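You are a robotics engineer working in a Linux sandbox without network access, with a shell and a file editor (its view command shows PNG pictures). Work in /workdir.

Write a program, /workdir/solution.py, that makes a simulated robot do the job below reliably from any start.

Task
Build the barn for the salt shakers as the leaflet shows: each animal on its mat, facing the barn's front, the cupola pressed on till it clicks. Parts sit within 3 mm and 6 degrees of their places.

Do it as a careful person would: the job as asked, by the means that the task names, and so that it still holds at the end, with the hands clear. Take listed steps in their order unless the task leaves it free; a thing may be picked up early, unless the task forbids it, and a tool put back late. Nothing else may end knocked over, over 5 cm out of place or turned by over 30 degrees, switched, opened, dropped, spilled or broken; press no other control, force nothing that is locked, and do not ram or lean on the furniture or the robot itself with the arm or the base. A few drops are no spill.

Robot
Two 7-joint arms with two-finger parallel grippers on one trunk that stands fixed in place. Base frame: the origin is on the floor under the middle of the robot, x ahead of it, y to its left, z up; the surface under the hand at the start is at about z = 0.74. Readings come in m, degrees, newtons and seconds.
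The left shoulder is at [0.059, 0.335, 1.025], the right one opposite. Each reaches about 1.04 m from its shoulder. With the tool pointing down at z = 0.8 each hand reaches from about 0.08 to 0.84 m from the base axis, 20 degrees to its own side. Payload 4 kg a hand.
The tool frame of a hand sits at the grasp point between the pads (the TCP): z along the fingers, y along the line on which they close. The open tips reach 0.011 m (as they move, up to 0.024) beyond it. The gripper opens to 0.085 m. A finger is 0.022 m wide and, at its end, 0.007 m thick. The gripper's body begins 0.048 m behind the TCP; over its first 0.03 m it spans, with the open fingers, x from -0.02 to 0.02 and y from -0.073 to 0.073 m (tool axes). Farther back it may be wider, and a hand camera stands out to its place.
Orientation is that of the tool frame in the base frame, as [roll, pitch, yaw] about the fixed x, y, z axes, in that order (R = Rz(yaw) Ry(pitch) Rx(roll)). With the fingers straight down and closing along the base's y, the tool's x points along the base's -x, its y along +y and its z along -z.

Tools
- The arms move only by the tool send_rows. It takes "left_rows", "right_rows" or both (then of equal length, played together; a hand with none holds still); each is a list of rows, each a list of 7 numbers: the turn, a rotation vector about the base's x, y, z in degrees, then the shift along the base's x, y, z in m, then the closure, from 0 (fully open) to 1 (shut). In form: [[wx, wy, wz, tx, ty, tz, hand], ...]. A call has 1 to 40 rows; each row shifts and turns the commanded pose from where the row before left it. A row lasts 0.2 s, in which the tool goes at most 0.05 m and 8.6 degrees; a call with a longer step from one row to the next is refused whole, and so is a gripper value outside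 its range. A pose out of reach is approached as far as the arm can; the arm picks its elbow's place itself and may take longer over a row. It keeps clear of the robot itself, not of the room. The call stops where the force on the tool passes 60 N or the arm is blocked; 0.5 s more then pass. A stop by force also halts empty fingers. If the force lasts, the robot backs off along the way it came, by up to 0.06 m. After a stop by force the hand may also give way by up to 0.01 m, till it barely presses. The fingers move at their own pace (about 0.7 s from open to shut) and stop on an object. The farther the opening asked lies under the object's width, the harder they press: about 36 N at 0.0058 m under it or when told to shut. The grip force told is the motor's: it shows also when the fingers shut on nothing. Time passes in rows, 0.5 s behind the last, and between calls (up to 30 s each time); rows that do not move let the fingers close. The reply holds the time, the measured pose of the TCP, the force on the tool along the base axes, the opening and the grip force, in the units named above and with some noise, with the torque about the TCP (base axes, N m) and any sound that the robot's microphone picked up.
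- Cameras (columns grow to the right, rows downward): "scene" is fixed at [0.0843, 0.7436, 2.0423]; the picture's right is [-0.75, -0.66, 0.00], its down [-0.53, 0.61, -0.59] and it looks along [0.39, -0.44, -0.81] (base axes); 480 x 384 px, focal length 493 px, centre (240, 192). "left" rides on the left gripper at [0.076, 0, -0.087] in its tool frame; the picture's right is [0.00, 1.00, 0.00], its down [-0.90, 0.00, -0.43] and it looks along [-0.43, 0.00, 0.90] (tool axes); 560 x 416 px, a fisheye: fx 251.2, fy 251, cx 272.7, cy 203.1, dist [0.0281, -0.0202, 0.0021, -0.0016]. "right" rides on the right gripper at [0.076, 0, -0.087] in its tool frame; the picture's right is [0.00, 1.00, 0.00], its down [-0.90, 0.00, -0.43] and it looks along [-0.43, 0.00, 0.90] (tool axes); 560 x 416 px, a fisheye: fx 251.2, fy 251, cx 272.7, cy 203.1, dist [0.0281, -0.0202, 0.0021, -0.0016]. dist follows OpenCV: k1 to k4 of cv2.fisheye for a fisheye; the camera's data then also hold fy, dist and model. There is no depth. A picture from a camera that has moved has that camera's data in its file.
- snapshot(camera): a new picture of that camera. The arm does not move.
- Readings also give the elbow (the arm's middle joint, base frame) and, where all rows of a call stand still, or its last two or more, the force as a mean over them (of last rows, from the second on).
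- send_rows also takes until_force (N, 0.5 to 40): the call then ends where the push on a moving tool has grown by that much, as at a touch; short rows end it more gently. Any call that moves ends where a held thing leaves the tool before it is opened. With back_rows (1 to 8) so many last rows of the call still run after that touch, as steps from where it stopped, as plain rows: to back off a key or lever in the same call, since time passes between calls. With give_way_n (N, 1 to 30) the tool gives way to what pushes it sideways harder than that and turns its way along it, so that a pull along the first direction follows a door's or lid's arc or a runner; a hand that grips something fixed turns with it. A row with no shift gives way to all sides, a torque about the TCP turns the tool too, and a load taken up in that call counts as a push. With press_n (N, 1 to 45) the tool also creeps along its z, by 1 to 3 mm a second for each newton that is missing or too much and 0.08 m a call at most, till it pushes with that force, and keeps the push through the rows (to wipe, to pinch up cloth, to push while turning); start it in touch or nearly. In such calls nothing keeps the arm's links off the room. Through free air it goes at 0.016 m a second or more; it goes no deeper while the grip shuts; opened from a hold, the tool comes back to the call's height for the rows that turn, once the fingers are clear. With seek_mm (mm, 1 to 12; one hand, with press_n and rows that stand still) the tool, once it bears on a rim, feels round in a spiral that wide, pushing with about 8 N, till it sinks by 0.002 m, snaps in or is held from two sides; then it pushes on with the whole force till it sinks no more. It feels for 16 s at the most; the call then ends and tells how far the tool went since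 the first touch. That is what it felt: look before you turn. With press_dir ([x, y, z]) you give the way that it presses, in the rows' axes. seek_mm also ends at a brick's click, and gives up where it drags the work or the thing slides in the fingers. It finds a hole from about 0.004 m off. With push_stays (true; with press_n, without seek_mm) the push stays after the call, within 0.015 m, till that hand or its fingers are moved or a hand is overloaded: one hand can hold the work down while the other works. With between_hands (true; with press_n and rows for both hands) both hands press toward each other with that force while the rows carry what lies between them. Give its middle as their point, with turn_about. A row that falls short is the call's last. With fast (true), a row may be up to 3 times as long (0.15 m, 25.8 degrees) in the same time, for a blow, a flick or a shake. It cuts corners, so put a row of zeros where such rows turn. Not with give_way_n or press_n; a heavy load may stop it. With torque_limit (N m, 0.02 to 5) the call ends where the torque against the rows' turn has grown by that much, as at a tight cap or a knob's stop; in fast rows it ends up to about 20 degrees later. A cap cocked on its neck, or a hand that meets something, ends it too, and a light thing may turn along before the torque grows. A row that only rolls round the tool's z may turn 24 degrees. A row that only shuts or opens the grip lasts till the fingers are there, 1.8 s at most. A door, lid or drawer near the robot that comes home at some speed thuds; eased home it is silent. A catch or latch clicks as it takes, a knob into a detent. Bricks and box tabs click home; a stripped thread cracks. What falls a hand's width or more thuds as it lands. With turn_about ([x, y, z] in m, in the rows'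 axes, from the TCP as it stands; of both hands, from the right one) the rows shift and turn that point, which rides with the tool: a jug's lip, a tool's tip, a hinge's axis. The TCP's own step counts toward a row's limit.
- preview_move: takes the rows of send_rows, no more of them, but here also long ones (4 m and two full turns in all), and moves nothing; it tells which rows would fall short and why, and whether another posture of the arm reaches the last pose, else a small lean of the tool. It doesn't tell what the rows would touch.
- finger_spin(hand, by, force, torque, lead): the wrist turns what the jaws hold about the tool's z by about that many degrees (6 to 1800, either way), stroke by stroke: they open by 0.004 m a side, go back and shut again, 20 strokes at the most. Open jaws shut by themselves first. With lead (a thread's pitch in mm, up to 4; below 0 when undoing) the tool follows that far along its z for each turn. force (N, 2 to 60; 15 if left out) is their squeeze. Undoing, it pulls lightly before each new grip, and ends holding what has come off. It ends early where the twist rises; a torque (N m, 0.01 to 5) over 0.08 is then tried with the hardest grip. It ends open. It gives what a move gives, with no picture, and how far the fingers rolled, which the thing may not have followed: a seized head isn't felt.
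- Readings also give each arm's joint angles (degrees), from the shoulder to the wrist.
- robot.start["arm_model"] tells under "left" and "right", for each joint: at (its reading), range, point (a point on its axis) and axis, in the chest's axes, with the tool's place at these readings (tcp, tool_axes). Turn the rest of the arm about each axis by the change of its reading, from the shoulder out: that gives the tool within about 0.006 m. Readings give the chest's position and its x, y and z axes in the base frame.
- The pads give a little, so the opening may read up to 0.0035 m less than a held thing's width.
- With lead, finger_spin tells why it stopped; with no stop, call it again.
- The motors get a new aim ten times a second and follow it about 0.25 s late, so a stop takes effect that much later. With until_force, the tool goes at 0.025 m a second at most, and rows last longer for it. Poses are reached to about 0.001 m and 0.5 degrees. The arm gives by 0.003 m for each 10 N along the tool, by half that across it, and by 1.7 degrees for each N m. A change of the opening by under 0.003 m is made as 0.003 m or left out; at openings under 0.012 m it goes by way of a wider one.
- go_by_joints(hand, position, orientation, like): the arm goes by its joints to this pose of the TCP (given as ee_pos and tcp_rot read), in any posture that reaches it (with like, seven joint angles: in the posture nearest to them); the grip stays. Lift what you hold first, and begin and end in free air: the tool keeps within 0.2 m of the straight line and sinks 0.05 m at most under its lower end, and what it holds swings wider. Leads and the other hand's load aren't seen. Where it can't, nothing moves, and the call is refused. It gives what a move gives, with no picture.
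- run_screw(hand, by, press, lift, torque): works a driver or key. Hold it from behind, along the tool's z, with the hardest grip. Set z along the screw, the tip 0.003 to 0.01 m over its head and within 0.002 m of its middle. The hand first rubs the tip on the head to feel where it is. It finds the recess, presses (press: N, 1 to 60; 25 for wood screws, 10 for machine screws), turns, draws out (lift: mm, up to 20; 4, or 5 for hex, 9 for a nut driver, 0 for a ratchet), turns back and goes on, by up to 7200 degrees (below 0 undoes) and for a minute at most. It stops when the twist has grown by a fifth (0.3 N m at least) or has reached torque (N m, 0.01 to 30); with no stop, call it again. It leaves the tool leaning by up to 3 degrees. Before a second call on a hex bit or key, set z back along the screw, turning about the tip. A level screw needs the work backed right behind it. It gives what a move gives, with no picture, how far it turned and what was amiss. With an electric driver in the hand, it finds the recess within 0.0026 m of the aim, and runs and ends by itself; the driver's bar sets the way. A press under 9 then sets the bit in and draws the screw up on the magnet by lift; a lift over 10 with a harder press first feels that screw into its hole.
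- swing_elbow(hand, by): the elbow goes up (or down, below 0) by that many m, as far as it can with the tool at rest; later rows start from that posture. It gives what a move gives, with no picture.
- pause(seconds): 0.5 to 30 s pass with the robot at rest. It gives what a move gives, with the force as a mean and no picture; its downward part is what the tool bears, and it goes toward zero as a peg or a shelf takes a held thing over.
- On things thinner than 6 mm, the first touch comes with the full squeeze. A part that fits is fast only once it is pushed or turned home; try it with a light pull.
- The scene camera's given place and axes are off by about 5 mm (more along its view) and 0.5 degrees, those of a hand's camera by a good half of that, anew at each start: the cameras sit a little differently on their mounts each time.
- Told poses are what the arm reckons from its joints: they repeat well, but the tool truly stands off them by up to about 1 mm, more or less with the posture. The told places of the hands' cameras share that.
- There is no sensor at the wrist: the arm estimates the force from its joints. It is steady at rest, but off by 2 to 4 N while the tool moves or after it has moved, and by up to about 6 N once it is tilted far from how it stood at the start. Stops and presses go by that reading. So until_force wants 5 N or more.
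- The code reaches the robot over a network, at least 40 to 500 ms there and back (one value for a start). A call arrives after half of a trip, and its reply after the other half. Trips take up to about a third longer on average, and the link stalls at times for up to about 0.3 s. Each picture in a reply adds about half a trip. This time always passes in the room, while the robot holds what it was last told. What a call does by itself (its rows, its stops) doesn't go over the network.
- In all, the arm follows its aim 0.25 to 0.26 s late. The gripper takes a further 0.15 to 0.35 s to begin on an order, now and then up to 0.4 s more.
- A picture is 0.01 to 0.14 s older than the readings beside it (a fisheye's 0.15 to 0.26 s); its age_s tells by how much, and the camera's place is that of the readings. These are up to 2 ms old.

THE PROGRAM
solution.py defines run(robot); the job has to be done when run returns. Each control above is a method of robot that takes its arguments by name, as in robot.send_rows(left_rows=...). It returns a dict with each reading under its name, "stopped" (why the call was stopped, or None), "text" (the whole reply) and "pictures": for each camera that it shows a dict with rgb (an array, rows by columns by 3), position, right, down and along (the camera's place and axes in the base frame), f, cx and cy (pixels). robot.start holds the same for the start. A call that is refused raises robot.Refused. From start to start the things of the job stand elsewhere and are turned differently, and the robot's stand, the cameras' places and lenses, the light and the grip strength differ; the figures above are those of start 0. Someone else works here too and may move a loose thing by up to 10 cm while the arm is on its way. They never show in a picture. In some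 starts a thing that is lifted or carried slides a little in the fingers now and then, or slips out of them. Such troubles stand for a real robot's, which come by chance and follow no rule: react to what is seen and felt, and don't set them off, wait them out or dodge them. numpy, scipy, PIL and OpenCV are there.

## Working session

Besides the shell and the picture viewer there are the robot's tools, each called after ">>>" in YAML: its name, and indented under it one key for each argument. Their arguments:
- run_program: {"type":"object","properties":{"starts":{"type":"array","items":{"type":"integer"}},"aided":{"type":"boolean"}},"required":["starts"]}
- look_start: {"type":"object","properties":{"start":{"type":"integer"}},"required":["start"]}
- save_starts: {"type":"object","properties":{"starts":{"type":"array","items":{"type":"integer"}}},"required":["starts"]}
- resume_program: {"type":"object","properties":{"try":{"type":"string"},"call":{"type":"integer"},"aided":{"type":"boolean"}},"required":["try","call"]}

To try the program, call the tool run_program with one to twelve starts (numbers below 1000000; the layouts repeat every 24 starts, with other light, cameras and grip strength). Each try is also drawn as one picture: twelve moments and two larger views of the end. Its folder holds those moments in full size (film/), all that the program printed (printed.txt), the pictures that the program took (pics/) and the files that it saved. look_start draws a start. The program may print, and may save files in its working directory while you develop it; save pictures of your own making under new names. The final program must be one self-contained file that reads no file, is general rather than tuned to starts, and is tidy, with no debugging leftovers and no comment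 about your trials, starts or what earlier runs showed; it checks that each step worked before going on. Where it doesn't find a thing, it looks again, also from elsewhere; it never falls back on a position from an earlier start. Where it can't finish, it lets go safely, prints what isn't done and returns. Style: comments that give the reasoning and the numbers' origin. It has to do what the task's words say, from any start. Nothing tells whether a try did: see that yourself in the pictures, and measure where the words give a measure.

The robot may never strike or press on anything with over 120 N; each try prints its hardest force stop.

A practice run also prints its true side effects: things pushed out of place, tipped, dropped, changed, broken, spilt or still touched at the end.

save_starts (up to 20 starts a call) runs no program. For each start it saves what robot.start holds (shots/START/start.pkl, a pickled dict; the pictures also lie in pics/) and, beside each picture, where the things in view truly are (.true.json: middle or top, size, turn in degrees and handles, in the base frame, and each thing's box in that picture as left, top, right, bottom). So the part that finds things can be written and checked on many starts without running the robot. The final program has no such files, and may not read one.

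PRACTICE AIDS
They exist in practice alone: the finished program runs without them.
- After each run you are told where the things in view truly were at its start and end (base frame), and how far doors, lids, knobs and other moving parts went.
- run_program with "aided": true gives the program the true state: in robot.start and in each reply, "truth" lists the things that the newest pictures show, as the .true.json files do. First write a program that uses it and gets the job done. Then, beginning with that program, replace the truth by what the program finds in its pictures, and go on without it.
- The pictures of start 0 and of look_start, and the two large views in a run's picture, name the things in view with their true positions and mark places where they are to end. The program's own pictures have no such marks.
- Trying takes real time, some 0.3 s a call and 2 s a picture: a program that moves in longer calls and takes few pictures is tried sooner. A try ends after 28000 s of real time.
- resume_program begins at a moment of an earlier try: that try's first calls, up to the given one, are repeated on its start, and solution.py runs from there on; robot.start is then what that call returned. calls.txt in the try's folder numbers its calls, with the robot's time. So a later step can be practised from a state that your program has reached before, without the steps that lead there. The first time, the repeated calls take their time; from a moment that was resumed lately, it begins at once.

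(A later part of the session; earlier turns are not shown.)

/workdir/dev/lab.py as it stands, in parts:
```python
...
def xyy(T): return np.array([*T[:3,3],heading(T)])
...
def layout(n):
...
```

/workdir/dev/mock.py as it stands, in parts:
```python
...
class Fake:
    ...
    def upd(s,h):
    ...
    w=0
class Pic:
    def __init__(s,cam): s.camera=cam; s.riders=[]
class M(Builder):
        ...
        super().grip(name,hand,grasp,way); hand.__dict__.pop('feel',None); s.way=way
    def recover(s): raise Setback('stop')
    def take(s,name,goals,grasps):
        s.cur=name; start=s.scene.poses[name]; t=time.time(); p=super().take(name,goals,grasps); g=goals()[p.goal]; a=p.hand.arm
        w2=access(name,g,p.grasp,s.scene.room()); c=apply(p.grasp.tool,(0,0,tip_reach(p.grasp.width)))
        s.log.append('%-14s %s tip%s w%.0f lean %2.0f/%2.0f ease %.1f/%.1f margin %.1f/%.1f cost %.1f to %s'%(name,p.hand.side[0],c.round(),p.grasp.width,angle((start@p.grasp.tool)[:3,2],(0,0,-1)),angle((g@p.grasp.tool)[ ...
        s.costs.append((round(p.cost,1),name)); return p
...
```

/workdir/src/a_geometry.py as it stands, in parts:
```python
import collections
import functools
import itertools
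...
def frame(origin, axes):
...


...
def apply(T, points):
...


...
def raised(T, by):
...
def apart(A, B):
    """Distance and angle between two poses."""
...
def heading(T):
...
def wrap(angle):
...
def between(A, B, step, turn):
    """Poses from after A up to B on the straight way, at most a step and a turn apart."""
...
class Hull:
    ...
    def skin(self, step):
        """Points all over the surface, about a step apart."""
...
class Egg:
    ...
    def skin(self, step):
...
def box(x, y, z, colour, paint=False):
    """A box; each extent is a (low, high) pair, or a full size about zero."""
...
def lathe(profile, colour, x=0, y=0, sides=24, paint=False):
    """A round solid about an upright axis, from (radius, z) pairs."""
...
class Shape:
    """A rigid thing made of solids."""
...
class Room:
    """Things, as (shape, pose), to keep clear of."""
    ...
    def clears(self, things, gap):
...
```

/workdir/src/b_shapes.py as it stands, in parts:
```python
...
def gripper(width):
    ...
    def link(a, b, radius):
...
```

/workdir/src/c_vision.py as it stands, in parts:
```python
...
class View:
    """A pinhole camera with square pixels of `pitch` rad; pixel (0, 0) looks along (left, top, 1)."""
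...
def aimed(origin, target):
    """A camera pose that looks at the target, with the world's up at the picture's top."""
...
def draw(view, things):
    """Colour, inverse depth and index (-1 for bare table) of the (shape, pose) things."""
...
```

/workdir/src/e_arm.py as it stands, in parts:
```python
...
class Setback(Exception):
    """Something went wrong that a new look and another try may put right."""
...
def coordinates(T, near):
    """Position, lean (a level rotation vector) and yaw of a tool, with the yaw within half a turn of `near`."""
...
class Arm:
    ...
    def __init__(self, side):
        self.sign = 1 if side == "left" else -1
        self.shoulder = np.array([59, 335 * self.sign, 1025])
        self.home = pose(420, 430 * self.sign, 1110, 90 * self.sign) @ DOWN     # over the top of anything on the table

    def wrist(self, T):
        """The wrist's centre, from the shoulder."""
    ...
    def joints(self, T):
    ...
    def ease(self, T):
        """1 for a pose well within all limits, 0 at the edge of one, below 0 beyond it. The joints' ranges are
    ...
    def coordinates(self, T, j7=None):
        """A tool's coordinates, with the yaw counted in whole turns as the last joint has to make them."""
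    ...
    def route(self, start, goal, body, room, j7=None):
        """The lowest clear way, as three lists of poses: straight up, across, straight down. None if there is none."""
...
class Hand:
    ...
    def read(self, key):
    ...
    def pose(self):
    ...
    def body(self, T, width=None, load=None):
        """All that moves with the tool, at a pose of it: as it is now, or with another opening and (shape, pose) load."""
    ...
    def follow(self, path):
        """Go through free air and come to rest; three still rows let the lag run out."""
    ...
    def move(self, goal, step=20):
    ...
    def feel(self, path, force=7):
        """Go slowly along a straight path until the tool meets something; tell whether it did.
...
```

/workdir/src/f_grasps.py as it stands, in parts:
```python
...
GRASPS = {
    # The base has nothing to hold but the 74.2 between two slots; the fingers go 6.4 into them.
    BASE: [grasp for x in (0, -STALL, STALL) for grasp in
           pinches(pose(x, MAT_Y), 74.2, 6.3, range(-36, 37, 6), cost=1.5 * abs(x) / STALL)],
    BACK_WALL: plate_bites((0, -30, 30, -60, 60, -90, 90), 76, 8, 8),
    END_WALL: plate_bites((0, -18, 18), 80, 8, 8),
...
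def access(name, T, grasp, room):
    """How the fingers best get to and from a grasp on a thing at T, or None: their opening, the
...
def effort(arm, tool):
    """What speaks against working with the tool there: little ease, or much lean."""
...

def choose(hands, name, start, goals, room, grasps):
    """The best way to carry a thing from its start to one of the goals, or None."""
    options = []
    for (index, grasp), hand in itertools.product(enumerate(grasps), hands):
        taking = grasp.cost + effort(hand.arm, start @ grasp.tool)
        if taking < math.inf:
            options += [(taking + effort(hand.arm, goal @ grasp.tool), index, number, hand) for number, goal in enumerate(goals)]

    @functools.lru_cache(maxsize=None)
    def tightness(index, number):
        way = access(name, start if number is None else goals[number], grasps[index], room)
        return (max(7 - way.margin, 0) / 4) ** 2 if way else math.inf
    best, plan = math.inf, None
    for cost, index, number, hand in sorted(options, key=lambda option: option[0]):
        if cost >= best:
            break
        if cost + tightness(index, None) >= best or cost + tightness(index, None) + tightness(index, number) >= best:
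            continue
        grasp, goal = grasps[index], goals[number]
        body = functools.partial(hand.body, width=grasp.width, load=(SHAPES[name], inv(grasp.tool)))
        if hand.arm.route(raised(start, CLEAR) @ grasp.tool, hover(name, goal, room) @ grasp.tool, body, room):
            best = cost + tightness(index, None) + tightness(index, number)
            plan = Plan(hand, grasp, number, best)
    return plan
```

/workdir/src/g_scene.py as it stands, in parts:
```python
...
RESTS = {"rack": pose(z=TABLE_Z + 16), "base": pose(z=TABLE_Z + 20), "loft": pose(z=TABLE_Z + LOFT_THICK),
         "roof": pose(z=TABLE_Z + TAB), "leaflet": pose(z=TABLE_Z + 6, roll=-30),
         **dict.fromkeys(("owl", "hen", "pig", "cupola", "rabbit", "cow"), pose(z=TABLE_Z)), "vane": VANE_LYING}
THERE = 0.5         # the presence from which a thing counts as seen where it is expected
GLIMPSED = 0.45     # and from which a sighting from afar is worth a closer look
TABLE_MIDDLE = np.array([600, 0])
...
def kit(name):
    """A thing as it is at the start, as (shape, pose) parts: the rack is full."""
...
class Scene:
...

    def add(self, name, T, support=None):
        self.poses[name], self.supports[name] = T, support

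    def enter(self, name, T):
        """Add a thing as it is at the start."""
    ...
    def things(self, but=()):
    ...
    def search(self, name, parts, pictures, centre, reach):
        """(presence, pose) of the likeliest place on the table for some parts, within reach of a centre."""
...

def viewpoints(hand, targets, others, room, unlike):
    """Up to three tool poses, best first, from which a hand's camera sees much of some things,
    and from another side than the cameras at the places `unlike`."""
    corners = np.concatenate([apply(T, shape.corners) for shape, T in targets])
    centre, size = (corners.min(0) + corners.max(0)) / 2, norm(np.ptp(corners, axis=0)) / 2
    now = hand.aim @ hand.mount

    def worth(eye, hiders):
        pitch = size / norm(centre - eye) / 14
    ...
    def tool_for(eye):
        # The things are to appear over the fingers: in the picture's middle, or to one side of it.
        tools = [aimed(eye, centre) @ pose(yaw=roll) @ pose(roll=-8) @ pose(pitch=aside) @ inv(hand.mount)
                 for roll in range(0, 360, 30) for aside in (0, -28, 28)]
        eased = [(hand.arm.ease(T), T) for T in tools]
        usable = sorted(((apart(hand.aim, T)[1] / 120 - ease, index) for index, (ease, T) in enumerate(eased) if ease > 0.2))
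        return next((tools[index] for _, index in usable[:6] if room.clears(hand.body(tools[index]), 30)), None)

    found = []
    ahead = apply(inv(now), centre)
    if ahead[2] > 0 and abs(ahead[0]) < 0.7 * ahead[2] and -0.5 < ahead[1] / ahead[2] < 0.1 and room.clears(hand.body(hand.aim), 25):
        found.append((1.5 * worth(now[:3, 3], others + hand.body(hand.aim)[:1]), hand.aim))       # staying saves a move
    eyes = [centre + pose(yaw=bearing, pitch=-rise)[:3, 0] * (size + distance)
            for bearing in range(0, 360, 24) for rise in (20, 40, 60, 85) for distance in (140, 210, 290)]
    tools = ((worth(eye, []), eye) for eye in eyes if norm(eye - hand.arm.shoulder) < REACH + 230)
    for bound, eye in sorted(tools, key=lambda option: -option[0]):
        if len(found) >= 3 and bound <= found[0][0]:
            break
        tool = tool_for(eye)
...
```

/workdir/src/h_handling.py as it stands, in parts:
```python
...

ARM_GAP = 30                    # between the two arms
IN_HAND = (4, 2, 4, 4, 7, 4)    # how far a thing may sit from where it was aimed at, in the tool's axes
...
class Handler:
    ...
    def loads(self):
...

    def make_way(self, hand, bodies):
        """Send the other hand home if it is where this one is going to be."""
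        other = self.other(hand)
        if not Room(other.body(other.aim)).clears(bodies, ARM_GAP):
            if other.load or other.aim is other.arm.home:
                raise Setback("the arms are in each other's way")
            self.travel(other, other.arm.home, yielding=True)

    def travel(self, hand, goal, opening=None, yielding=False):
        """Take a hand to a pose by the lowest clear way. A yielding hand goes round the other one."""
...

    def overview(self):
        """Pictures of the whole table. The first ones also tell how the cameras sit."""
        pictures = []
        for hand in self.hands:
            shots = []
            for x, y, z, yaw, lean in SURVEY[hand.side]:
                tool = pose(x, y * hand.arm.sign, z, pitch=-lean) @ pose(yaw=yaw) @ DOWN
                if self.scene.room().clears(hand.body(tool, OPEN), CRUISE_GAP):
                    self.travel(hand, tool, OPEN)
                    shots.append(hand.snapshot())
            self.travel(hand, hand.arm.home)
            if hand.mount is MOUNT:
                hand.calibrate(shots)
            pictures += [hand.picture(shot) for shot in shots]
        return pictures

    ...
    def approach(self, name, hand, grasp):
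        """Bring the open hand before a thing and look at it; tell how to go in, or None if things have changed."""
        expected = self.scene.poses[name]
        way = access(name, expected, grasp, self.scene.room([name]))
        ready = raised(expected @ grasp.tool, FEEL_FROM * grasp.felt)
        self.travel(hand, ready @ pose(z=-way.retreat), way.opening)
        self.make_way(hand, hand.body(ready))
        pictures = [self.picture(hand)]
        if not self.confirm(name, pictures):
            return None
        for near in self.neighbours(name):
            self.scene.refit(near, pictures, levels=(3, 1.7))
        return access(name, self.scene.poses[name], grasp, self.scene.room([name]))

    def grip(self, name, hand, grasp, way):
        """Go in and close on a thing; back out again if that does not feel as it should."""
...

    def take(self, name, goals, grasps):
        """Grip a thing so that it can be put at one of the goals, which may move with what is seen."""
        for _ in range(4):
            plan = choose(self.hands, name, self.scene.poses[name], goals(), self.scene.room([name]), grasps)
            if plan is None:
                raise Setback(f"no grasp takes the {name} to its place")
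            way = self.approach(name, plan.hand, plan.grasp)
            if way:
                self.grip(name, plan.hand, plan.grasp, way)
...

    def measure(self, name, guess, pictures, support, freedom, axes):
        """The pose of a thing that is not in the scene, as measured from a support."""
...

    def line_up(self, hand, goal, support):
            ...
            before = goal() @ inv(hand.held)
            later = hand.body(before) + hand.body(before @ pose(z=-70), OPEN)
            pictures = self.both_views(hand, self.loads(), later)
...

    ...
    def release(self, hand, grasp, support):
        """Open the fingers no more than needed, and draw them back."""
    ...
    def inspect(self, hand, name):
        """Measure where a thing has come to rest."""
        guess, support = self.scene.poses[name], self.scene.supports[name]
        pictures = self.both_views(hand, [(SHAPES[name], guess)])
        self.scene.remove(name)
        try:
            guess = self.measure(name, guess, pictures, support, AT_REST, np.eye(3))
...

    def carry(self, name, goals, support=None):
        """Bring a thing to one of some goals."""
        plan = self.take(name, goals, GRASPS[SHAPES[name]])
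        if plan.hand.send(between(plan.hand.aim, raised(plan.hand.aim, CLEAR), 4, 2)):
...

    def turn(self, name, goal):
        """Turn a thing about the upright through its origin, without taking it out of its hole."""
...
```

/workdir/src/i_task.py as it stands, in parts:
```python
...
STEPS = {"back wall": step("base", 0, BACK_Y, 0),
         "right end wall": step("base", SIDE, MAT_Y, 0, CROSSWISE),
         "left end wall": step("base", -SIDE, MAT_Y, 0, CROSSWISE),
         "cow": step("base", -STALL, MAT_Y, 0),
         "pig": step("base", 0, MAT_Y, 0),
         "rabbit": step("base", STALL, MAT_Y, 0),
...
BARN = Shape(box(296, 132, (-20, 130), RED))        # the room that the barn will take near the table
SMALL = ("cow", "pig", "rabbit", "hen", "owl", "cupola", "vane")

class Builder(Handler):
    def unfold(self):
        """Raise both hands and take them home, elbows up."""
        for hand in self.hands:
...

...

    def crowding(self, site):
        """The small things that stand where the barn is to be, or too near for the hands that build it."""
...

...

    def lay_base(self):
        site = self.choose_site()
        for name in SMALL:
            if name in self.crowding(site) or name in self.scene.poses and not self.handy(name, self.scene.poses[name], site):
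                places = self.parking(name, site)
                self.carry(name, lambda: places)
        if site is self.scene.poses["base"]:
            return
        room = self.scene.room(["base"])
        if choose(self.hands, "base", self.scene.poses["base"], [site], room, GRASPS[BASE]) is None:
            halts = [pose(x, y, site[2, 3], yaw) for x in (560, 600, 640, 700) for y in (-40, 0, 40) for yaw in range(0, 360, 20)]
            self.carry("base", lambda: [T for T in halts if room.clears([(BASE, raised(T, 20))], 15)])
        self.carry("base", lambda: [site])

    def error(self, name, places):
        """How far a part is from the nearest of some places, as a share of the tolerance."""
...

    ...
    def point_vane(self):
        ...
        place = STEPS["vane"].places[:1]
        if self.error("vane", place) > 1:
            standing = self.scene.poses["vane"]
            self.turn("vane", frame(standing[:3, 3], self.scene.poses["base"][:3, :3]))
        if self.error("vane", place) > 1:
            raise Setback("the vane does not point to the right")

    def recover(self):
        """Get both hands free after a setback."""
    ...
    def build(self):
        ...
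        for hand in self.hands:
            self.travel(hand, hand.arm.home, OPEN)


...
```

View /workdir/v/a.png

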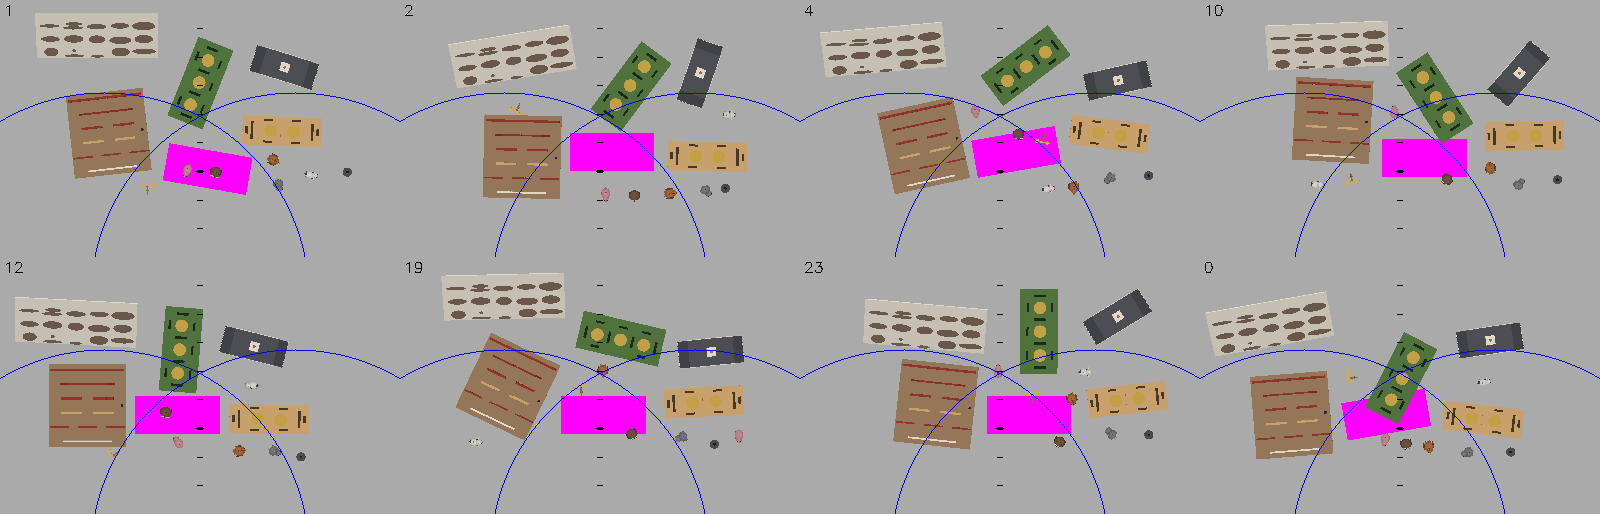

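```bash
cd /workdir && python - <<'E'
p='/workdir/src/h_handling.py'; s=open(p).read()
a=s.index("    def turn(self, name, goal):")
s=s[:a]+'''    def turn(self, name, by):
        """Turn a thing about the upright through its origin, without taking it out of its hole,
        by as much of an angle as one stroke of a hand makes with ease."""
        support, room = self.scene.supports[name], self.scene.room([name])

        def stroke(tool, share):
            axis = frame(self.scene.poses[name][:3, 3], np.eye(3))
            return [axis @ pose(yaw=yaw) @ inv(axis) @ tool for yaw in np.linspace(0, share * by, int(abs(by) / 6) + 2)]

        def cost(option):
            hand, grasp, share = option
            return grasp.cost + 3 * (1 - share) + max(effort(hand.arm, T) for T in stroke(self.scene.poses[name] @ grasp.tool, share))
        grasps = [grasp for grasp in GRASPS[SHAPES[name]] if not grasp.felt and grasp.tool[2, 2] < -0.7
                  and access(name, self.scene.poses[name], grasp, room)]
        hand, grasp, share = best = min(itertools.product(self.hands, grasps, (1, 0.75, 0.5, 0.25)), key=cost)
        way = cost(best) < math.inf and self.approach(name, hand, grasp)
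        if not way:
            raise Setback(f"the {name} cannot be turned as it stands")
        path = stroke(self.scene.poses[name] @ grasp.tool, share)
        self.make_way(hand, [part for T in path for part in hand.body(T)])
        self.grip(name, hand, grasp, way)
        hand.follow(path)
        self.release(hand, grasp, support)
        self.inspect(hand, name)
'''
a=s.index("    def take(self"); b=s.index("    def measure(")
s=s[:a]+s[a:b].replace("goals, grasps)","goals)").replace(", grasps)",")")+s[b:]
s=s.replace("self.take(name, goals, GRASPS[SHAPES[name]])","self.take(name, goals)")
open(p,'w').write(s)
p='/workdir/src/f_grasps.py'; s=open(p).read()
s=s.replace("goals, room, grasps):","goals, room):").replace("    options = []\n    for (index, grasp)","    grasps, options = GRASPS[SHAPES[name]], []\n    for (index, grasp)")
open(p,'w').write(s)
p='/workdir/src/i_task.py'; s=open(p).read()
a=s.index("    def crowding("); b=s.index("    def error(")
s=s[:a]+'''    def lay_base(self):
        """Clear a site and bring the base there."""
        site, parkings = plan_site(self.hands, self.scene)
        for name, place in parkings:
            self.carry(name, lambda: [place])
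        here, room = self.scene.poses["base"], self.scene.room(["base"])
        if site is here:
            return
        if choose(self.hands, "base", here, [site], room) is None:
            halts = [pose(x, y, site[2, 3], yaw) for x in (560, 600, 640, 700) for y in (-40, 0, 40) for yaw in range(0, 360, 20)]
            self.carry("base", lambda: [T for T in halts if room.clears([(BASE, raised(T, 20))], 15)])
        self.carry("base", lambda: [site])

'''+s[b:]
s=s.replace('''        if self.error("vane", place) > 1:
            standing = self.scene.poses["vane"]
            self.turn("vane", frame(standing[:3, 3], self.scene.poses["base"][:3, :3]))
        if self.error("vane", place) > 1:
            raise Setback("the vane does not point to the right")
''','''        for _ in range(5):
            if self.error("vane", place) <= 1:
                return
            self.turn("vane", wrap(heading(self.scene.poses["base"]) - heading(self.scene.poses["vane"])))
        raise Setback("the vane does not point to the right")
''')
s=s.replace('''

class Builder(Handler):''','''
ELBOW_ROOM = 18     # left between the barn and what waits beside it; the knuckles overhang the base by 14


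def handy(hands, scene, name, T, site):
    """Whether a thing at T is out of the way, and can be fetched with ease when the barn has grown up to its turn."""
    if not Room([(BARN, site)]).clears([(SHAPES[name], T)], ELBOW_ROOM):
        return False
    before = list(STEPS)[:list(STEPS).index(name)]
    built = [(BASE, site), *((SHAPES[part], site @ STEPS[part].places[0]) for part in before)]
    plan = choose(hands, name, T, [site @ place for place in STEPS[name].places],
                  Room([TABLE, *built, *scene.things([name, "base", *before])]))
    return plan is not None and plan.cost < (5.5 if name == "vane" else 2.5)       # the vane goes in with a leaning hand


def parking(hands, scene, name, site):
    """A good place for a small thing to wait, or None. The table stands square to
    the robot, so the rectangle round all that stands on it is part of it."""
    here, room = scene.poses[name], scene.room([name])
    points = np.concatenate([apply(T, shape.skin(12))[:, :2] for shape, T in scene.things(["leaflet"])])
    low, high = points.min(0) + 15, np.minimum(points.max(0) - 15, 740)
    around_it = Room([*scene.things([name]), (BARN, site)])
    probe = Shape(lathe([(25, 0), (25, 200)], RED, sides=8))
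    spots = []
    for x, y in itertools.product(np.arange(low[0], high[0], 22), np.arange(low[1], high[1], 22)):
        gap = around_it.gap([(probe, pose(x, y, TABLE_Z))], 60)
        if gap > ELBOW_ROOM:
            spots.append((((60 - gap) / 20) ** 2 + math.hypot(x - here[0, 3], y - here[1, 3]) / 400, x, y))
    for _, x, y in sorted(spots)[:30]:
        places = [pose(x, y, yaw=heading(site) + turn) @ RESTS[name] for turn in (0, 90, 180, 270)]
        places = [T for T in places if handy(hands, scene, name, T, site)]
        plan = choose(hands, name, here, places, room)
        if plan and plan.cost < 2.5:
            return places[plan.goal]
    return None


def sites(scene):
    """Places to build at, best first: facing the robot, where both hands reach all of the barn, with little to clear away."""
    here, fixed = scene.poses["base"], Room(scene.things(("base", *SMALL)))
    small = [Room([(SHAPES[name], scene.poses[name])]) for name in SMALL if name in scene.poses]
    rated = []
    for site in [here, *(pose(x, y, here[2, 3], yaw) for x in range(470, 671, 20) for y in range(-100, 101, 15)
                         for yaw in range(-120, -59, 10))]:
        x, y, turn = site[0, 3], site[1, 3], wrap(heading(site) + 90)
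        cost = ((x - 560) / 55) ** 2 + (y / 70) ** 2 + (turn / 25) ** 2 + (site is not here)
        gap = fixed.gap([(BARN, site)], 40) if cost < 7 else 0
        if gap > 12:
            crowd = sum(not thing.clears([(BARN, site)], ELBOW_ROOM) for thing in small)
            rated.append((cost + ((40 - gap) / 15) ** 2 + 0.6 * crowd, len(rated), site))
    kept = []
    for _, _, site in sorted(rated):
        if not any(np.all(np.less(apart(site, other), (40, 25))) for other in kept):
            kept.append(site)
    return kept


def plan_site(hands, scene):
    """Where to build, and which small things are to wait where."""
    for site in sites(scene)[:8]:
        future, parkings = scene.copy(), []
        for name in SMALL:
            if name in future.poses and not handy(hands, future, name, future.poses[name], site):
                place = parking(hands, future, name, site)
                if place is not None:
                    future.add(name, place)
                    parkings.append((name, place))
                elif not Room([(BARN, site)]).clears([(SHAPES[name], future.poses[name])], ELBOW_ROOM):
                    break
        else:
            return site, parkings
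    raise Setback("there is no room to build the barn within reach")


class Builder(Handler):''')
open(p,'w').write(s)
p='/workdir/src/g_scene.py'; s=open(p).read()
s=s.replace('''    def add(self, name, T, support=None):''','''    def copy(self):
        twin = Scene()
        twin.poses, twin.supports = dict(self.poses), dict(self.supports)
        return twin

    def add(self, name, T, support=None):''')
open(p,'w').write(s)
p='/workdir/dev/mock.py'; s=open(p).read()
s=s.replace("goals,grasps)","goals)").replace("    def recover(s): raise Setback('stop')","""    def recover(s):
        if TB: traceback.print_exc()
        pickle.dump((s.scene.poses,s.scene.supports,[(h.aim,h.load,h.held,h.width) for h in s.hands]),open(f'/workdir/v/fail{s.n}.pkl','wb')); raise Setback('stop')
    def turn(s,name,by): s.log.append('turn %.0f'%by); s.cur='turn'; super().turn(name,by)""")
s=s.replace("class Pic:","TB='-t' in sys.argv\nclass Pic:")
open(p,'w').write(s)
E
(python dev/mock.py $(seq 0 11) > v/m0.txt 2>&1 &  python dev/mock.py $(seq 12 23) > v/m1.txt 2>&1; wait); cat v/m0.txt v/m1.txt
```

```text
Setback with the left end wall: there is no clear way for the right hand.
0 FAIL left end wall: stop base [590.  35. 760. -80.] moves 4 oneview 0 sim 158s calls 54 pics 20 cpu 7s []
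Setback with the pig: there is no clear way for the left hand.
1 FAIL pig: stop base [ 570.  -10.  760. -120.] moves 8 oneview 0 sim 338s calls 109 pics 40 cpu 47s []
Setback with the vane: no grasp takes the vane to its place.
2 FAIL vane: stop base [590. -40. 760. -90.] moves 21 oneview 0 sim 876s calls 280 pics 105 cpu 33s []
3 OK base [ 590.   35.  760. -100.] moves 23 oneview 2 sim 941s calls 302 pics 111 cpu 19s [(2.9, 'vane')]
4 OK base [590. -55. 760. -80.] moves 25 oneview 0 sim 1030s calls 332 pics 123 cpu 21s [(3.1, 'vane')]
5 OK base [ 470.  -10.  760. -100.] moves 25 oneview 0 sim 1040s calls 326 pics 123 cpu 23s [(2.7, 'base'), (2.8, 'vane')]
6 OK base [610. -40. 760. -90.] moves 22 oneview 0 sim 891s calls 291 pics 108 cpu 17s [(2.8, 'vane')]
Setback with the right gate: the arms are in each other's way.
7 FAIL right gate: stop base [570.  35. 760. -90.] moves 11 oneview 2 sim 441s calls 137 pics 49 cpu 10s []
8 OK base [560.  73. 760. -92.] moves 20 oneview 0 sim 822s calls 262 pics 98 cpu 16s [(5.0, 'vane')]
Setback with the left gate: there is no clear way for the right hand.
9 FAIL left gate: stop base [530.   5. 760. -90.] moves 14 oneview 0 sim 559s calls 183 pics 70 cpu 15s []
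Setback with the back wall: no grasp takes the back wall to its place.
10 FAIL back wall: stop base [610. -85. 760. -90.] moves 2 oneview 0 sim 72s calls 29 pics 10 cpu 3s []
Setback with the right gate: there is no clear way for the right hand.
11 FAIL right gate: stop base [550. -25. 760. -90.] moves 11 oneview 0 sim 438s calls 146 pics 55 cpu 11s []
Setback with the vane: no grasp takes the vane to its place.
12 FAIL vane: stop base [570.  80. 760. -90.] moves 21 oneview 0 sim 886s calls 280 pics 105 cpu 41s []
13 OK base [ 570.    5.  760. -100.] moves 24 oneview 0 sim 949s calls 316 pics 118 cpu 20s [(4.0, 'vane')]
14 OK base [610. -25. 760. -90.] moves 23 oneview 0 sim 982s calls 312 pics 113 cpu 18s [(2.9, 'vane')]
Setback with the rabbit: there is no clear way for the left hand.
15 FAIL rabbit: stop base [560. -45. 760. -84.] moves 6 oneview 0 sim 255s calls 83 pics 30 cpu 6s []
16 OK base [ 490.   50.  760. -100.] moves 21 oneview 0 sim 874s calls 278 pics 103 cpu 18s [(4.5, 'vane')]
17 OK base [610. -70. 760. -90.] moves 22 oneview 0 sim 881s calls 287 pics 108 cpu 17s [(4.1, 'vane')]
18 OK base [ 610. -100.  760.  -80.] moves 22 oneview 0 sim 891s calls 289 pics 108 cpu 17s [(2.8, 'vane')]
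19 OK base [610. -25. 760. -90.] moves 23 oneview 0 sim 943s calls 306 pics 113 cpu 19s [(2.3, 'back wall'), (2.9, 'vane'), (3.4, 'base')]
20 OK base [ 470.  -25.  760. -110.] moves 25 oneview 0 sim 1047s calls 334 pics 123 cpu 23s [(2.8, 'vane')]
Setback with the right gate: there is no clear way for the right hand.
21 FAIL right gate: stop base [550. -25. 760. -90.] moves 9 oneview 0 sim 365s calls 119 pics 45 cpu 9s []
22 OK base [573. -79. 760. -97.] moves 20 oneview 0 sim 768s calls 258 pics 98 cpu 17s [(3.4, 'vane')]
23 OK base [ 590. -100.  760.  -90.] moves 24 oneview 0 sim 994s calls 321 pics 118 cpu 18s [(2.4, 'base'), (2.8, 'vane')]
```

```bash
cd /workdir && cat > dev/fail.py <<'E'
__name__='x'
exec(open('dev/mock.py').read())
def failed(n):
    b=M(Fake(n)); b.n=n; P,S,H=pickle.load(open(f'v/fail{n}.pkl','rb')); b.scene.poses,b.scene.supports=P,S
    for h,(aim,load,held,w) in zip(b.hands,H): h.aim,h.load,h.held=aim,load,held; b.link.robot.T[h.side]=aim; b.link.robot.upd(h.side); b.link.robot.r[h.side+'_width']=w/1000
    b.link.reading=b.link.robot.r
    return b
def side_view(things,eye,target=(520,0,950),f=420,n=400):
    v=View(aimed(np.array(eye,float),np.array(target,float)),1/f,-n/2/f,-n/2/f,n,n)
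    return np.uint8(np.clip(draw(v,things)[0][...,::-1],0,255)).copy()
E
cat > t.py <<'E'
exec(open('dev/fail.py').read())
ims=[]
for n in (0,1,7,9,11,15,21):
    b=failed(n); print(n,[(h.side,h.load,h.arm.coordinates(h.aim).round(),np.round(h.arm.joints(h.aim))) for h in b.hands])
    th=b.scene.things(['leaflet'])+[p for h in b.hands for p in h.body(h.aim)]
    im=side_view(th,(1300,0,1700)); cv2.putText(im,str(n),(3,15),0,.5,(0,0,0),1); ims.append(im)
ims.append(0*im)
cv2.imwrite('v/a.png',np.vstack([np.hstack(ims[i:i+4]) for i in range(0,8,4)]))
E
python t.py; python dev/mock.py -t 0 15 2>&1 | grep -E "line|Setback" | cut -c1-110
```

```text
0 [('left', None, array([594., -91., 924.,   3., -15., 190.]), array([ 44.,  51.,   0.,  51.,  13.,  69., -58.])), ('right', None, array([483., -59., 891.,  -5., -41., -34.]), array([ 54.,  29.,   0., 119.,  79.,  36.,  23.]))]
1 [('left', None, array([434.,  33., 845.,  -4., -38., -78.]), array([ 57.,  32.,   0., 127., 100.,  29., 107.])), ('right', None, array([ 576.,   83.,  891.,   -9.,  -16., -120.]), array([47., 53.,  0., 54., 19., 70.,  7.]))]
7 [('left', None, array([ 420.,  430., 1110.,    0.,   -0.,   90.]), array([-15.,   8.,   0.,  86.,   0.,  86., 105.])), ('right', 'right gate', array([507., 250., 800.,  -0., -15.,  -1.]), array([ 58.,  68.,   0.,  38.,  14.,  67., 116.]))]
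9 [('left', None, array([490.,  28., 871.,   0.,  -0.,  90.]), array([35., 39.,  0., 84.,  0., 57., 55.])), ('right', None, array([398., -42., 807.,  -0., -19., -79.]), array([ 51.,  33.,   0., 118.,  41.,  22.,  13.]))]
11 [('left', None, array([569.,  17., 889.,  -0.,  -0., 180.]), array([ 32.,  47.,   0.,  64.,  -0.,  69., -32.])), ('right', None, array([ 464., -183.,  901.,   78.,  -56., -389.]), array([-24.,  74.,   0., 136., -97., 101., -54.]))]
15 [('left', None, array([461., -35., 823.,  34., -24.,  82.]), array([62., 58.,  0., 69., 38., 78., 19.])), ('right', None, array([ 567.,  -44.,  870.,    0.,    0., -174.]), array([ 30.,  46.,   0.,  70.,  -0.,  64., -24.]))]
21 [('left', None, array([568.,  17., 889.,  -0.,   0., 180.]), array([ 32.,  47.,   0.,  64.,  -0.,  69., -32.])), ('right', None, array([ 464., -183.,  901.,   78.,  -56., -389.]), array([-24.,  74.,   0., 136., -97., 101., -54.]))]
  File "/workdir/src/i_task.py", line 183, in build
  File "/workdir/src/i_task.py", line 158, in fit_in
  File "/workdir/src/h_handling.py", line 255, in carry
  File "/workdir/dev/mock.py", line 47, in take
  File "/workdir/src/h_handling.py", line 177, in take
  File "/workdir/src/h_handling.py", line 135, in approach
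  File "/workdir/src/h_handling.py", line 42, in travel
  File "/workdir/src/h_handling.py", line 30, in make_way
  File "/workdir/src/h_handling.py", line 39, in travel
    raise Setback(f"there is no clear way for the {hand.side} hand")
Setback: there is no clear way for the right hand
Setback with the left end wall: there is no clear way for the right hand.
  File "/workdir/src/i_task.py", line 183, in build
  File "/workdir/src/i_task.py", line 158, in fit_in
  File "/workdir/src/h_handling.py", line 255, in carry
  File "/workdir/dev/mock.py", line 47, in take
  File "/workdir/src/h_handling.py", line 177, in take
  File "/workdir/src/h_handling.py", line 135, in approach
  File "/workdir/src/h_handling.py", line 42, in travel
  File "/workdir/src/h_handling.py", line 30, in make_way
  File "/workdir/src/h_handling.py", line 39, in travel
    raise Setback(f"there is no clear way for the {hand.side} hand")
Setback: there is no clear way for the left hand
Setback with the rabbit: there is no clear way for the left hand.
```

View /workdir/v/a.png

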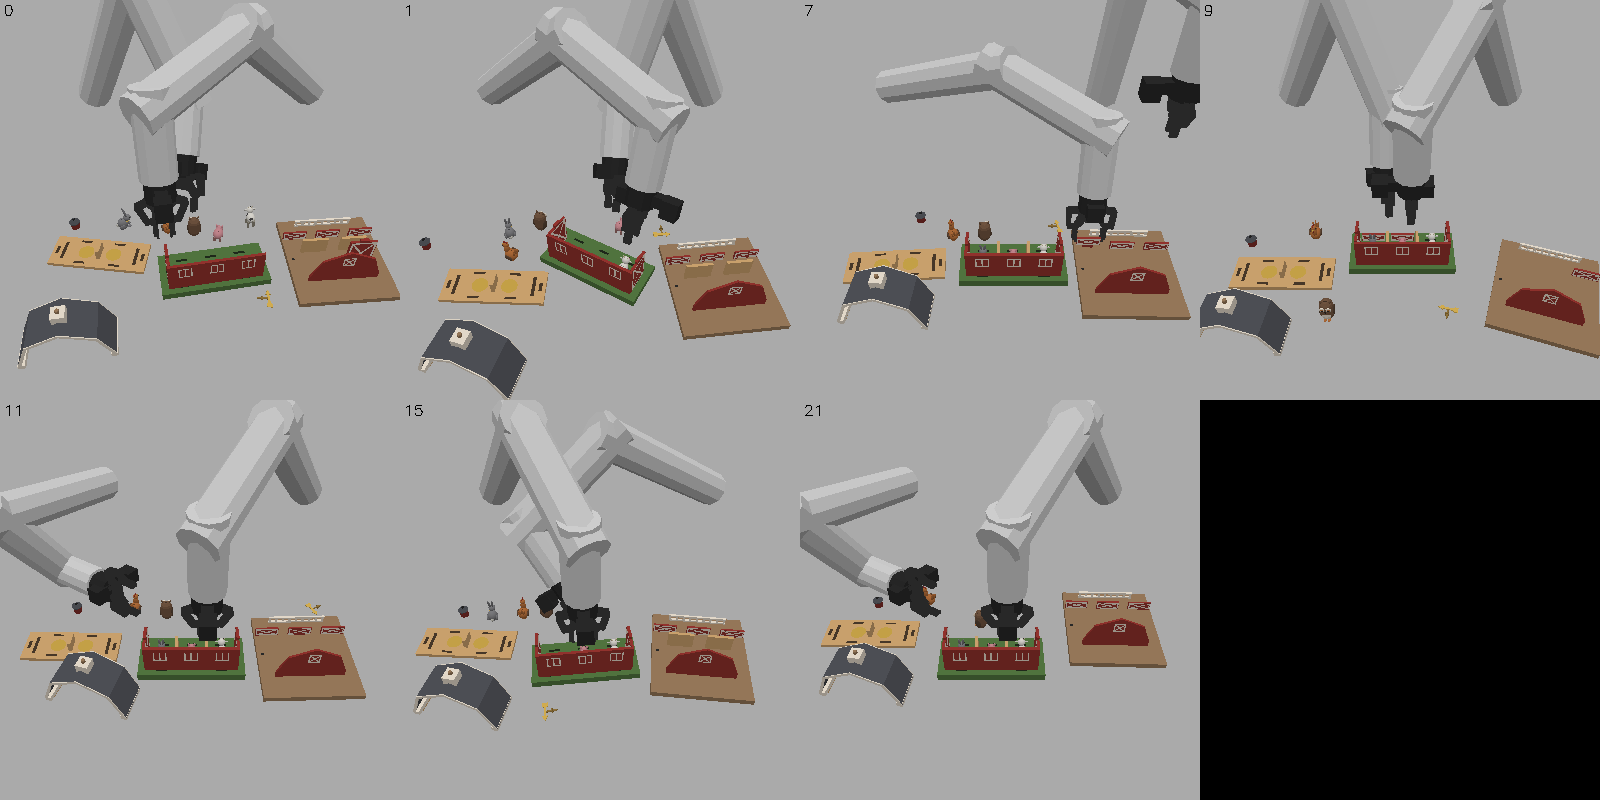

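```bash
cd /workdir && python - <<'E'
p='/workdir/src/h_handling.py'; s=open(p).read()
a=s.index("    def make_way("); b=s.index("    def overview(")
s=s[:a]+'''    def travel(self, hand, goal, opening=None):
        """Take a hand to a pose by the lowest clear way."""
        other = self.other(hand)
        body = hand.body if opening is None else functools.partial(hand.body, width=opening)
        room = Room([TABLE, *self.scene.things(), *other.body(other.aim)])
        legs = hand.arm.route(hand.aim, goal, body, room, hand.read("joint angles")[6])
        if legs is None:
            raise Setback(f"there is no clear way for the {hand.side} hand")
        up, across, down = legs
        if opening is not None:
            hand.opening = opening
        # Two still rows at each corner, which the arm would otherwise cut.
        path = up + up[-1:] * 2 + across
        if hand.load and down:
            hand.follow(path or [hand.aim])
            if hand.feel(between(hand.aim, goal, 5, 2)):
                raise Setback(f"the {hand.load} met something on its way down")
        else:
            hand.follow([*path, *path[-1:] * 2 * bool(down), *down[:-1], goal])

    def rest(self, hand):
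        """An idle hand waits at its home, so that the arms never cross."""
        if not hand.load and apart(hand.aim, hand.arm.home)[0] > 5:
            self.travel(hand, hand.arm.home, OPEN)

    def picture(self, hand, shot=None):
        picture, other = hand.picture(shot), self.other(hand)
        picture.riders += [(gripper(round(other.width)), other.pose), (WRIST, other.pose)]
        return picture

    def look(self, hand, targets, unlike=(), keep_off=()):
        """A picture of some things from a good place, or None where the hand has none. The
        hand stays on its own side of the other one, which may move through `keep_off`."""
        other, arm, body = self.other(hand), hand.arm, functools.partial(hand.body, width=OPEN)
        limbs = [*other.body(other.aim), *keep_off]
        hiders = [thing for thing in self.scene.things() + other.body(other.aim, other.width)[:2]
                  if not any(thing[1] is T for _, T in targets)]
        room, apart_from = Room([TABLE, *self.scene.things(), *targets, *limbs]), Room(limbs)

        def allowed(tool):
            aside = arm.sign * (arm.wrist(tool) + arm.shoulder - other.arm.wrist(other.aim) - other.arm.shoulder)[1]
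            return aside > 130 and room.clears(body(tool), 28) and apart_from.clears(body(tool), ARM_GAP)
        for tool in viewpoints(hand, targets, hiders, unlike, allowed):
            if tool is hand.aim and hand.opening == OPEN:
                return self.picture(hand)
            if arm.route(tool, arm.home, body, room):
                with contextlib.suppress(Setback):
                    self.travel(hand, tool, OPEN)
                    return self.picture(hand)
        return None

    def both_views(self, hand, targets, keep_off=()):
        """Pictures of some things from this hand where it is, and from the other one."""
        second = self.look(self.other(hand), targets, [(hand.pose @ hand.mount)[:3, 3]], keep_off)
        return [self.picture(hand)] + ([second] if second else [])

    def find(self, name, pictures=()):
        """Look for a thing on the table: near where it was, from two more sides, and failing that, all over."""
        scene = self.scene
        parts = scene.parts(name) if name in scene.poses else kit(name)
        if name in scene.poses:
            last, more = scene.poses[name], []
            spot = [(Shape(box(200, 200, (0, 40), RED)), pose(*last[:2, 3], TABLE_Z))]
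            for hand in sorted(self.hands * 2, key=lambda hand: -hand.arm.sign * last[1, 3]):
                if not hand.load and len(more) < 2:
                    self.rest(self.other(hand))
                    more += filter(None, [self.look(hand, spot, [picture.camera[:3, 3] for picture in more])])
            # It may have been moved by 100, and the last look may have erred by a little.
            seen, T = scene.search(name, parts, [*pictures, *more], last[:2, 3], 130)
            if seen >= THERE:
                return scene.move(name, T)
        if self.loads():
            raise Setback(f"the {name} is not where it was")
        seen, T = scene.search(name, parts, self.overview(), TABLE_MIDDLE, 800)
        if seen < GLIMPSED:
            raise Setback(f"the {name} is nowhere to be seen")
        return scene.move(name, T) if name in scene.poses else scene.enter(name, T)

'''+s[b:]
s=s.replace("ARM_GAP = 30 ","ARM_GAP = 45 ")
s=s.replace('''            shots = []
''','''            self.rest(self.other(hand))
            shots = []
''').replace('''            self.travel(hand, hand.arm.home)
            if hand.mount''','''            if hand.mount''')
s=s.replace('''        self.travel(hand, ready @ pose(z=-way.retreat), way.opening)
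        self.make_way(hand, hand.body(ready))
''','''        self.rest(self.other(hand))
        self.travel(hand, ready @ pose(z=-way.retreat), way.opening)
''')
s=s.replace("        self.make_way(hand, [part for T in path for part in hand.body(T)])\n","")
s=s.replace("hand.body(before @ pose(z=-70), OPEN)","hand.body(before @ pose(z=-70), OPEN) + hand.body(before @ pose(z=-120), OPEN)")
s=s.replace('''        pictures = self.both_views(hand, [(SHAPES[name], guess)])
''','''        pictures = self.both_views(hand, [(SHAPES[name], guess)])
        self.rest(self.other(hand))
''')
open(p,'w').write(s)
p='/workdir/src/a_geometry.py'; s=open(p).read()
s=s.replace("import functools","import contextlib\nimport functools")
open(p,'w').write(s)
p='/workdir/src/g_scene.py'; s=open(p).read()
s=s.replace("def viewpoints(hand, targets, others, room, unlike):","def viewpoints(hand, targets, others, unlike, allowed):")
s=s.replace("if ease > 0.2))","if ease > 0.2 and T[2, 2] < -0.3))")
s=s.replace("if room.clears(hand.body(tools[index]), 30)), None)","if allowed(tools[index])), None)")
s=s.replace("and room.clears(hand.body(hand.aim), 25):","and allowed(hand.aim):")
open(p,'w').write(s)
p='/workdir/src/e_arm.py'; s=open(p).read()
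s=s.replace("pose(420, 430 * self.sign, 1110, 90 * self.sign)","pose(370, 490 * self.sign, 1110, 150 * self.sign)")
open(p,'w').write(s)
p='/workdir/src/i_task.py'; s=open(p).read()
s=s.replace("            self.travel(hand, hand.arm.home, OPEN)","            self.rest(hand)")
open(p,'w').write(s)
E
cat > t.py <<'E'
exec(open('dev/fail.py').read())
for n in (1,9,10,19,4,5): print(n,xyy(layout(n)['back wall']))
for n in (2,12):
    b=failed(n); S=b.scene.poses['vane']; room=b.scene.room(['vane']); print(n,xyy(S),S[:3,2])
    for g in GRASPS[VANE][:8]: print(access('vane',S,g,room),[round(effort(h.arm,S@g.tool),1) for h in b.hands])
E
python t.py; (python dev/mock.py $(seq 0 11) > v/m0.txt 2>&1 &  python dev/mock.py $(seq 12 23) > v/m1.txt 2>&1; wait); cat v/m0.txt v/m1.txt
```

```text
1 [759.71 334.91 756.   -83.61]
9 [ 781.48  345.39  756.   -108.08]
10 [805.24 230.06 756.   -93.33]
19 [ 761.05  269.77  756.   -115.55]
4 [714.26 295.58 756.   -77.7 ]
5 [743.08 341.76 756.   -84.88]
2 [ 728.31  286.75  746.2  -114.  ] [-0.9   0.4  -0.17]
None [inf, inf]
None [0.0, inf]
None [inf, inf]
None [0.1, inf]
None [0.6, inf]
None [0.5, inf]
None [1.1, inf]
None [1.1, inf]
12 [ 415.7   291.98  746.2  -147.26] [-0.53  0.83 -0.17]
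None [0.4, inf]
None [0.4, inf]
None [0.8, inf]
None [0.8, inf]
None [1.0, inf]
None [1.0, inf]
None [inf, inf]
None [inf, inf]
0 OK base [590.  35. 760. -80.] moves 22 oneview 0 sim 987s calls 307 pics 108 cpu 23s [(3.6, 'vane')]
1 OK base [ 570.  -10.  760. -120.] moves 25 oneview 0 sim 1052s calls 340 pics 121 cpu 61s [(2.9, 'vane')]
Setback with the vane: no grasp takes the vane to its place.
2 FAIL vane: stop base [590. -40. 760. -90.] moves 21 oneview 0 sim 937s calls 295 pics 105 cpu 34s []
3 OK base [ 590.   35.  760. -100.] moves 23 oneview 0 sim 1015s calls 320 pics 113 cpu 21s [(2.9, 'vane')]
4 OK base [590. -55. 760. -80.] moves 25 oneview 0 sim 1126s calls 355 pics 123 cpu 23s [(3.1, 'vane')]
5 OK base [ 470.  -10.  760. -100.] moves 25 oneview 0 sim 1125s calls 346 pics 123 cpu 23s [(2.7, 'base'), (2.8, 'vane')]
6 OK base [610. -40. 760. -90.] moves 22 oneview 0 sim 966s calls 307 pics 108 cpu 18s [(2.8, 'vane')]
7 OK base [570.  35. 760. -90.] moves 22 oneview 0 sim 1014s calls 308 pics 108 cpu 19s [(2.9, 'vane')]
8 OK base [560.  73. 760. -92.] moves 20 oneview 0 sim 893s calls 277 pics 98 cpu 18s [(5.0, 'vane')]
9 OK base [530.   5. 760. -90.] moves 24 oneview 0 sim 1075s calls 336 pics 118 cpu 23s [(3.3, 'vane')]
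Setback with the back wall: no grasp takes the back wall to its place.
10 FAIL back wall: stop base [610. -85. 760. -90.] moves 2 oneview 0 sim 81s calls 31 pics 10 cpu 3s []
11 OK base [550. -25. 760. -90.] moves 23 oneview 0 sim 1006s calls 322 pics 113 cpu 22s [(3.2, 'vane')]
Setback with the vane: no grasp takes the vane to its place.
12 FAIL vane: stop base [570.  80. 760. -90.] moves 21 oneview 0 sim 943s calls 293 pics 105 cpu 42s []
13 OK base [ 570.    5.  760. -100.] moves 24 oneview 0 sim 1078s calls 339 pics 118 cpu 23s [(4.0, 'vane')]
14 OK base [610. -25. 760. -90.] moves 23 oneview 0 sim 1027s calls 326 pics 113 cpu 20s [(2.9, 'vane')]
15 OK base [560. -45. 760. -84.] moves 21 oneview 0 sim 947s calls 295 pics 103 cpu 18s [(2.8, 'vane')]
16 OK base [ 490.   50.  760. -100.] moves 21 oneview 0 sim 929s calls 292 pics 103 cpu 19s [(4.5, 'vane')]
17 OK base [610. -70. 760. -90.] moves 22 oneview 0 sim 955s calls 307 pics 108 cpu 19s [(4.1, 'vane')]
18 OK base [ 610. -100.  760.  -80.] moves 22 oneview 0 sim 969s calls 306 pics 108 cpu 18s [(2.8, 'vane')]
19 OK base [610. -25. 760. -90.] moves 23 oneview 0 sim 1023s calls 326 pics 113 cpu 21s [(2.3, 'back wall'), (2.9, 'vane'), (3.4, 'base')]
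20 OK base [ 470.  -25.  760. -110.] moves 25 oneview 0 sim 1136s calls 354 pics 123 cpu 24s [(2.8, 'vane')]
Setback with the vane: there is no clear way for the left hand.
21 FAIL vane: stop base [550. -25. 760. -90.] moves 19 oneview 0 sim 860s calls 272 pics 95 cpu 17s []
22 OK base [573. -79. 760. -97.] moves 20 oneview 0 sim 874s calls 279 pics 98 cpu 19s [(3.4, 'vane')]
23 OK base [ 590. -100.  760.  -90.] moves 24 oneview 0 sim 1047s calls 333 pics 118 cpu 21s [(2.4, 'base'), (2.8, 'vane')]
```

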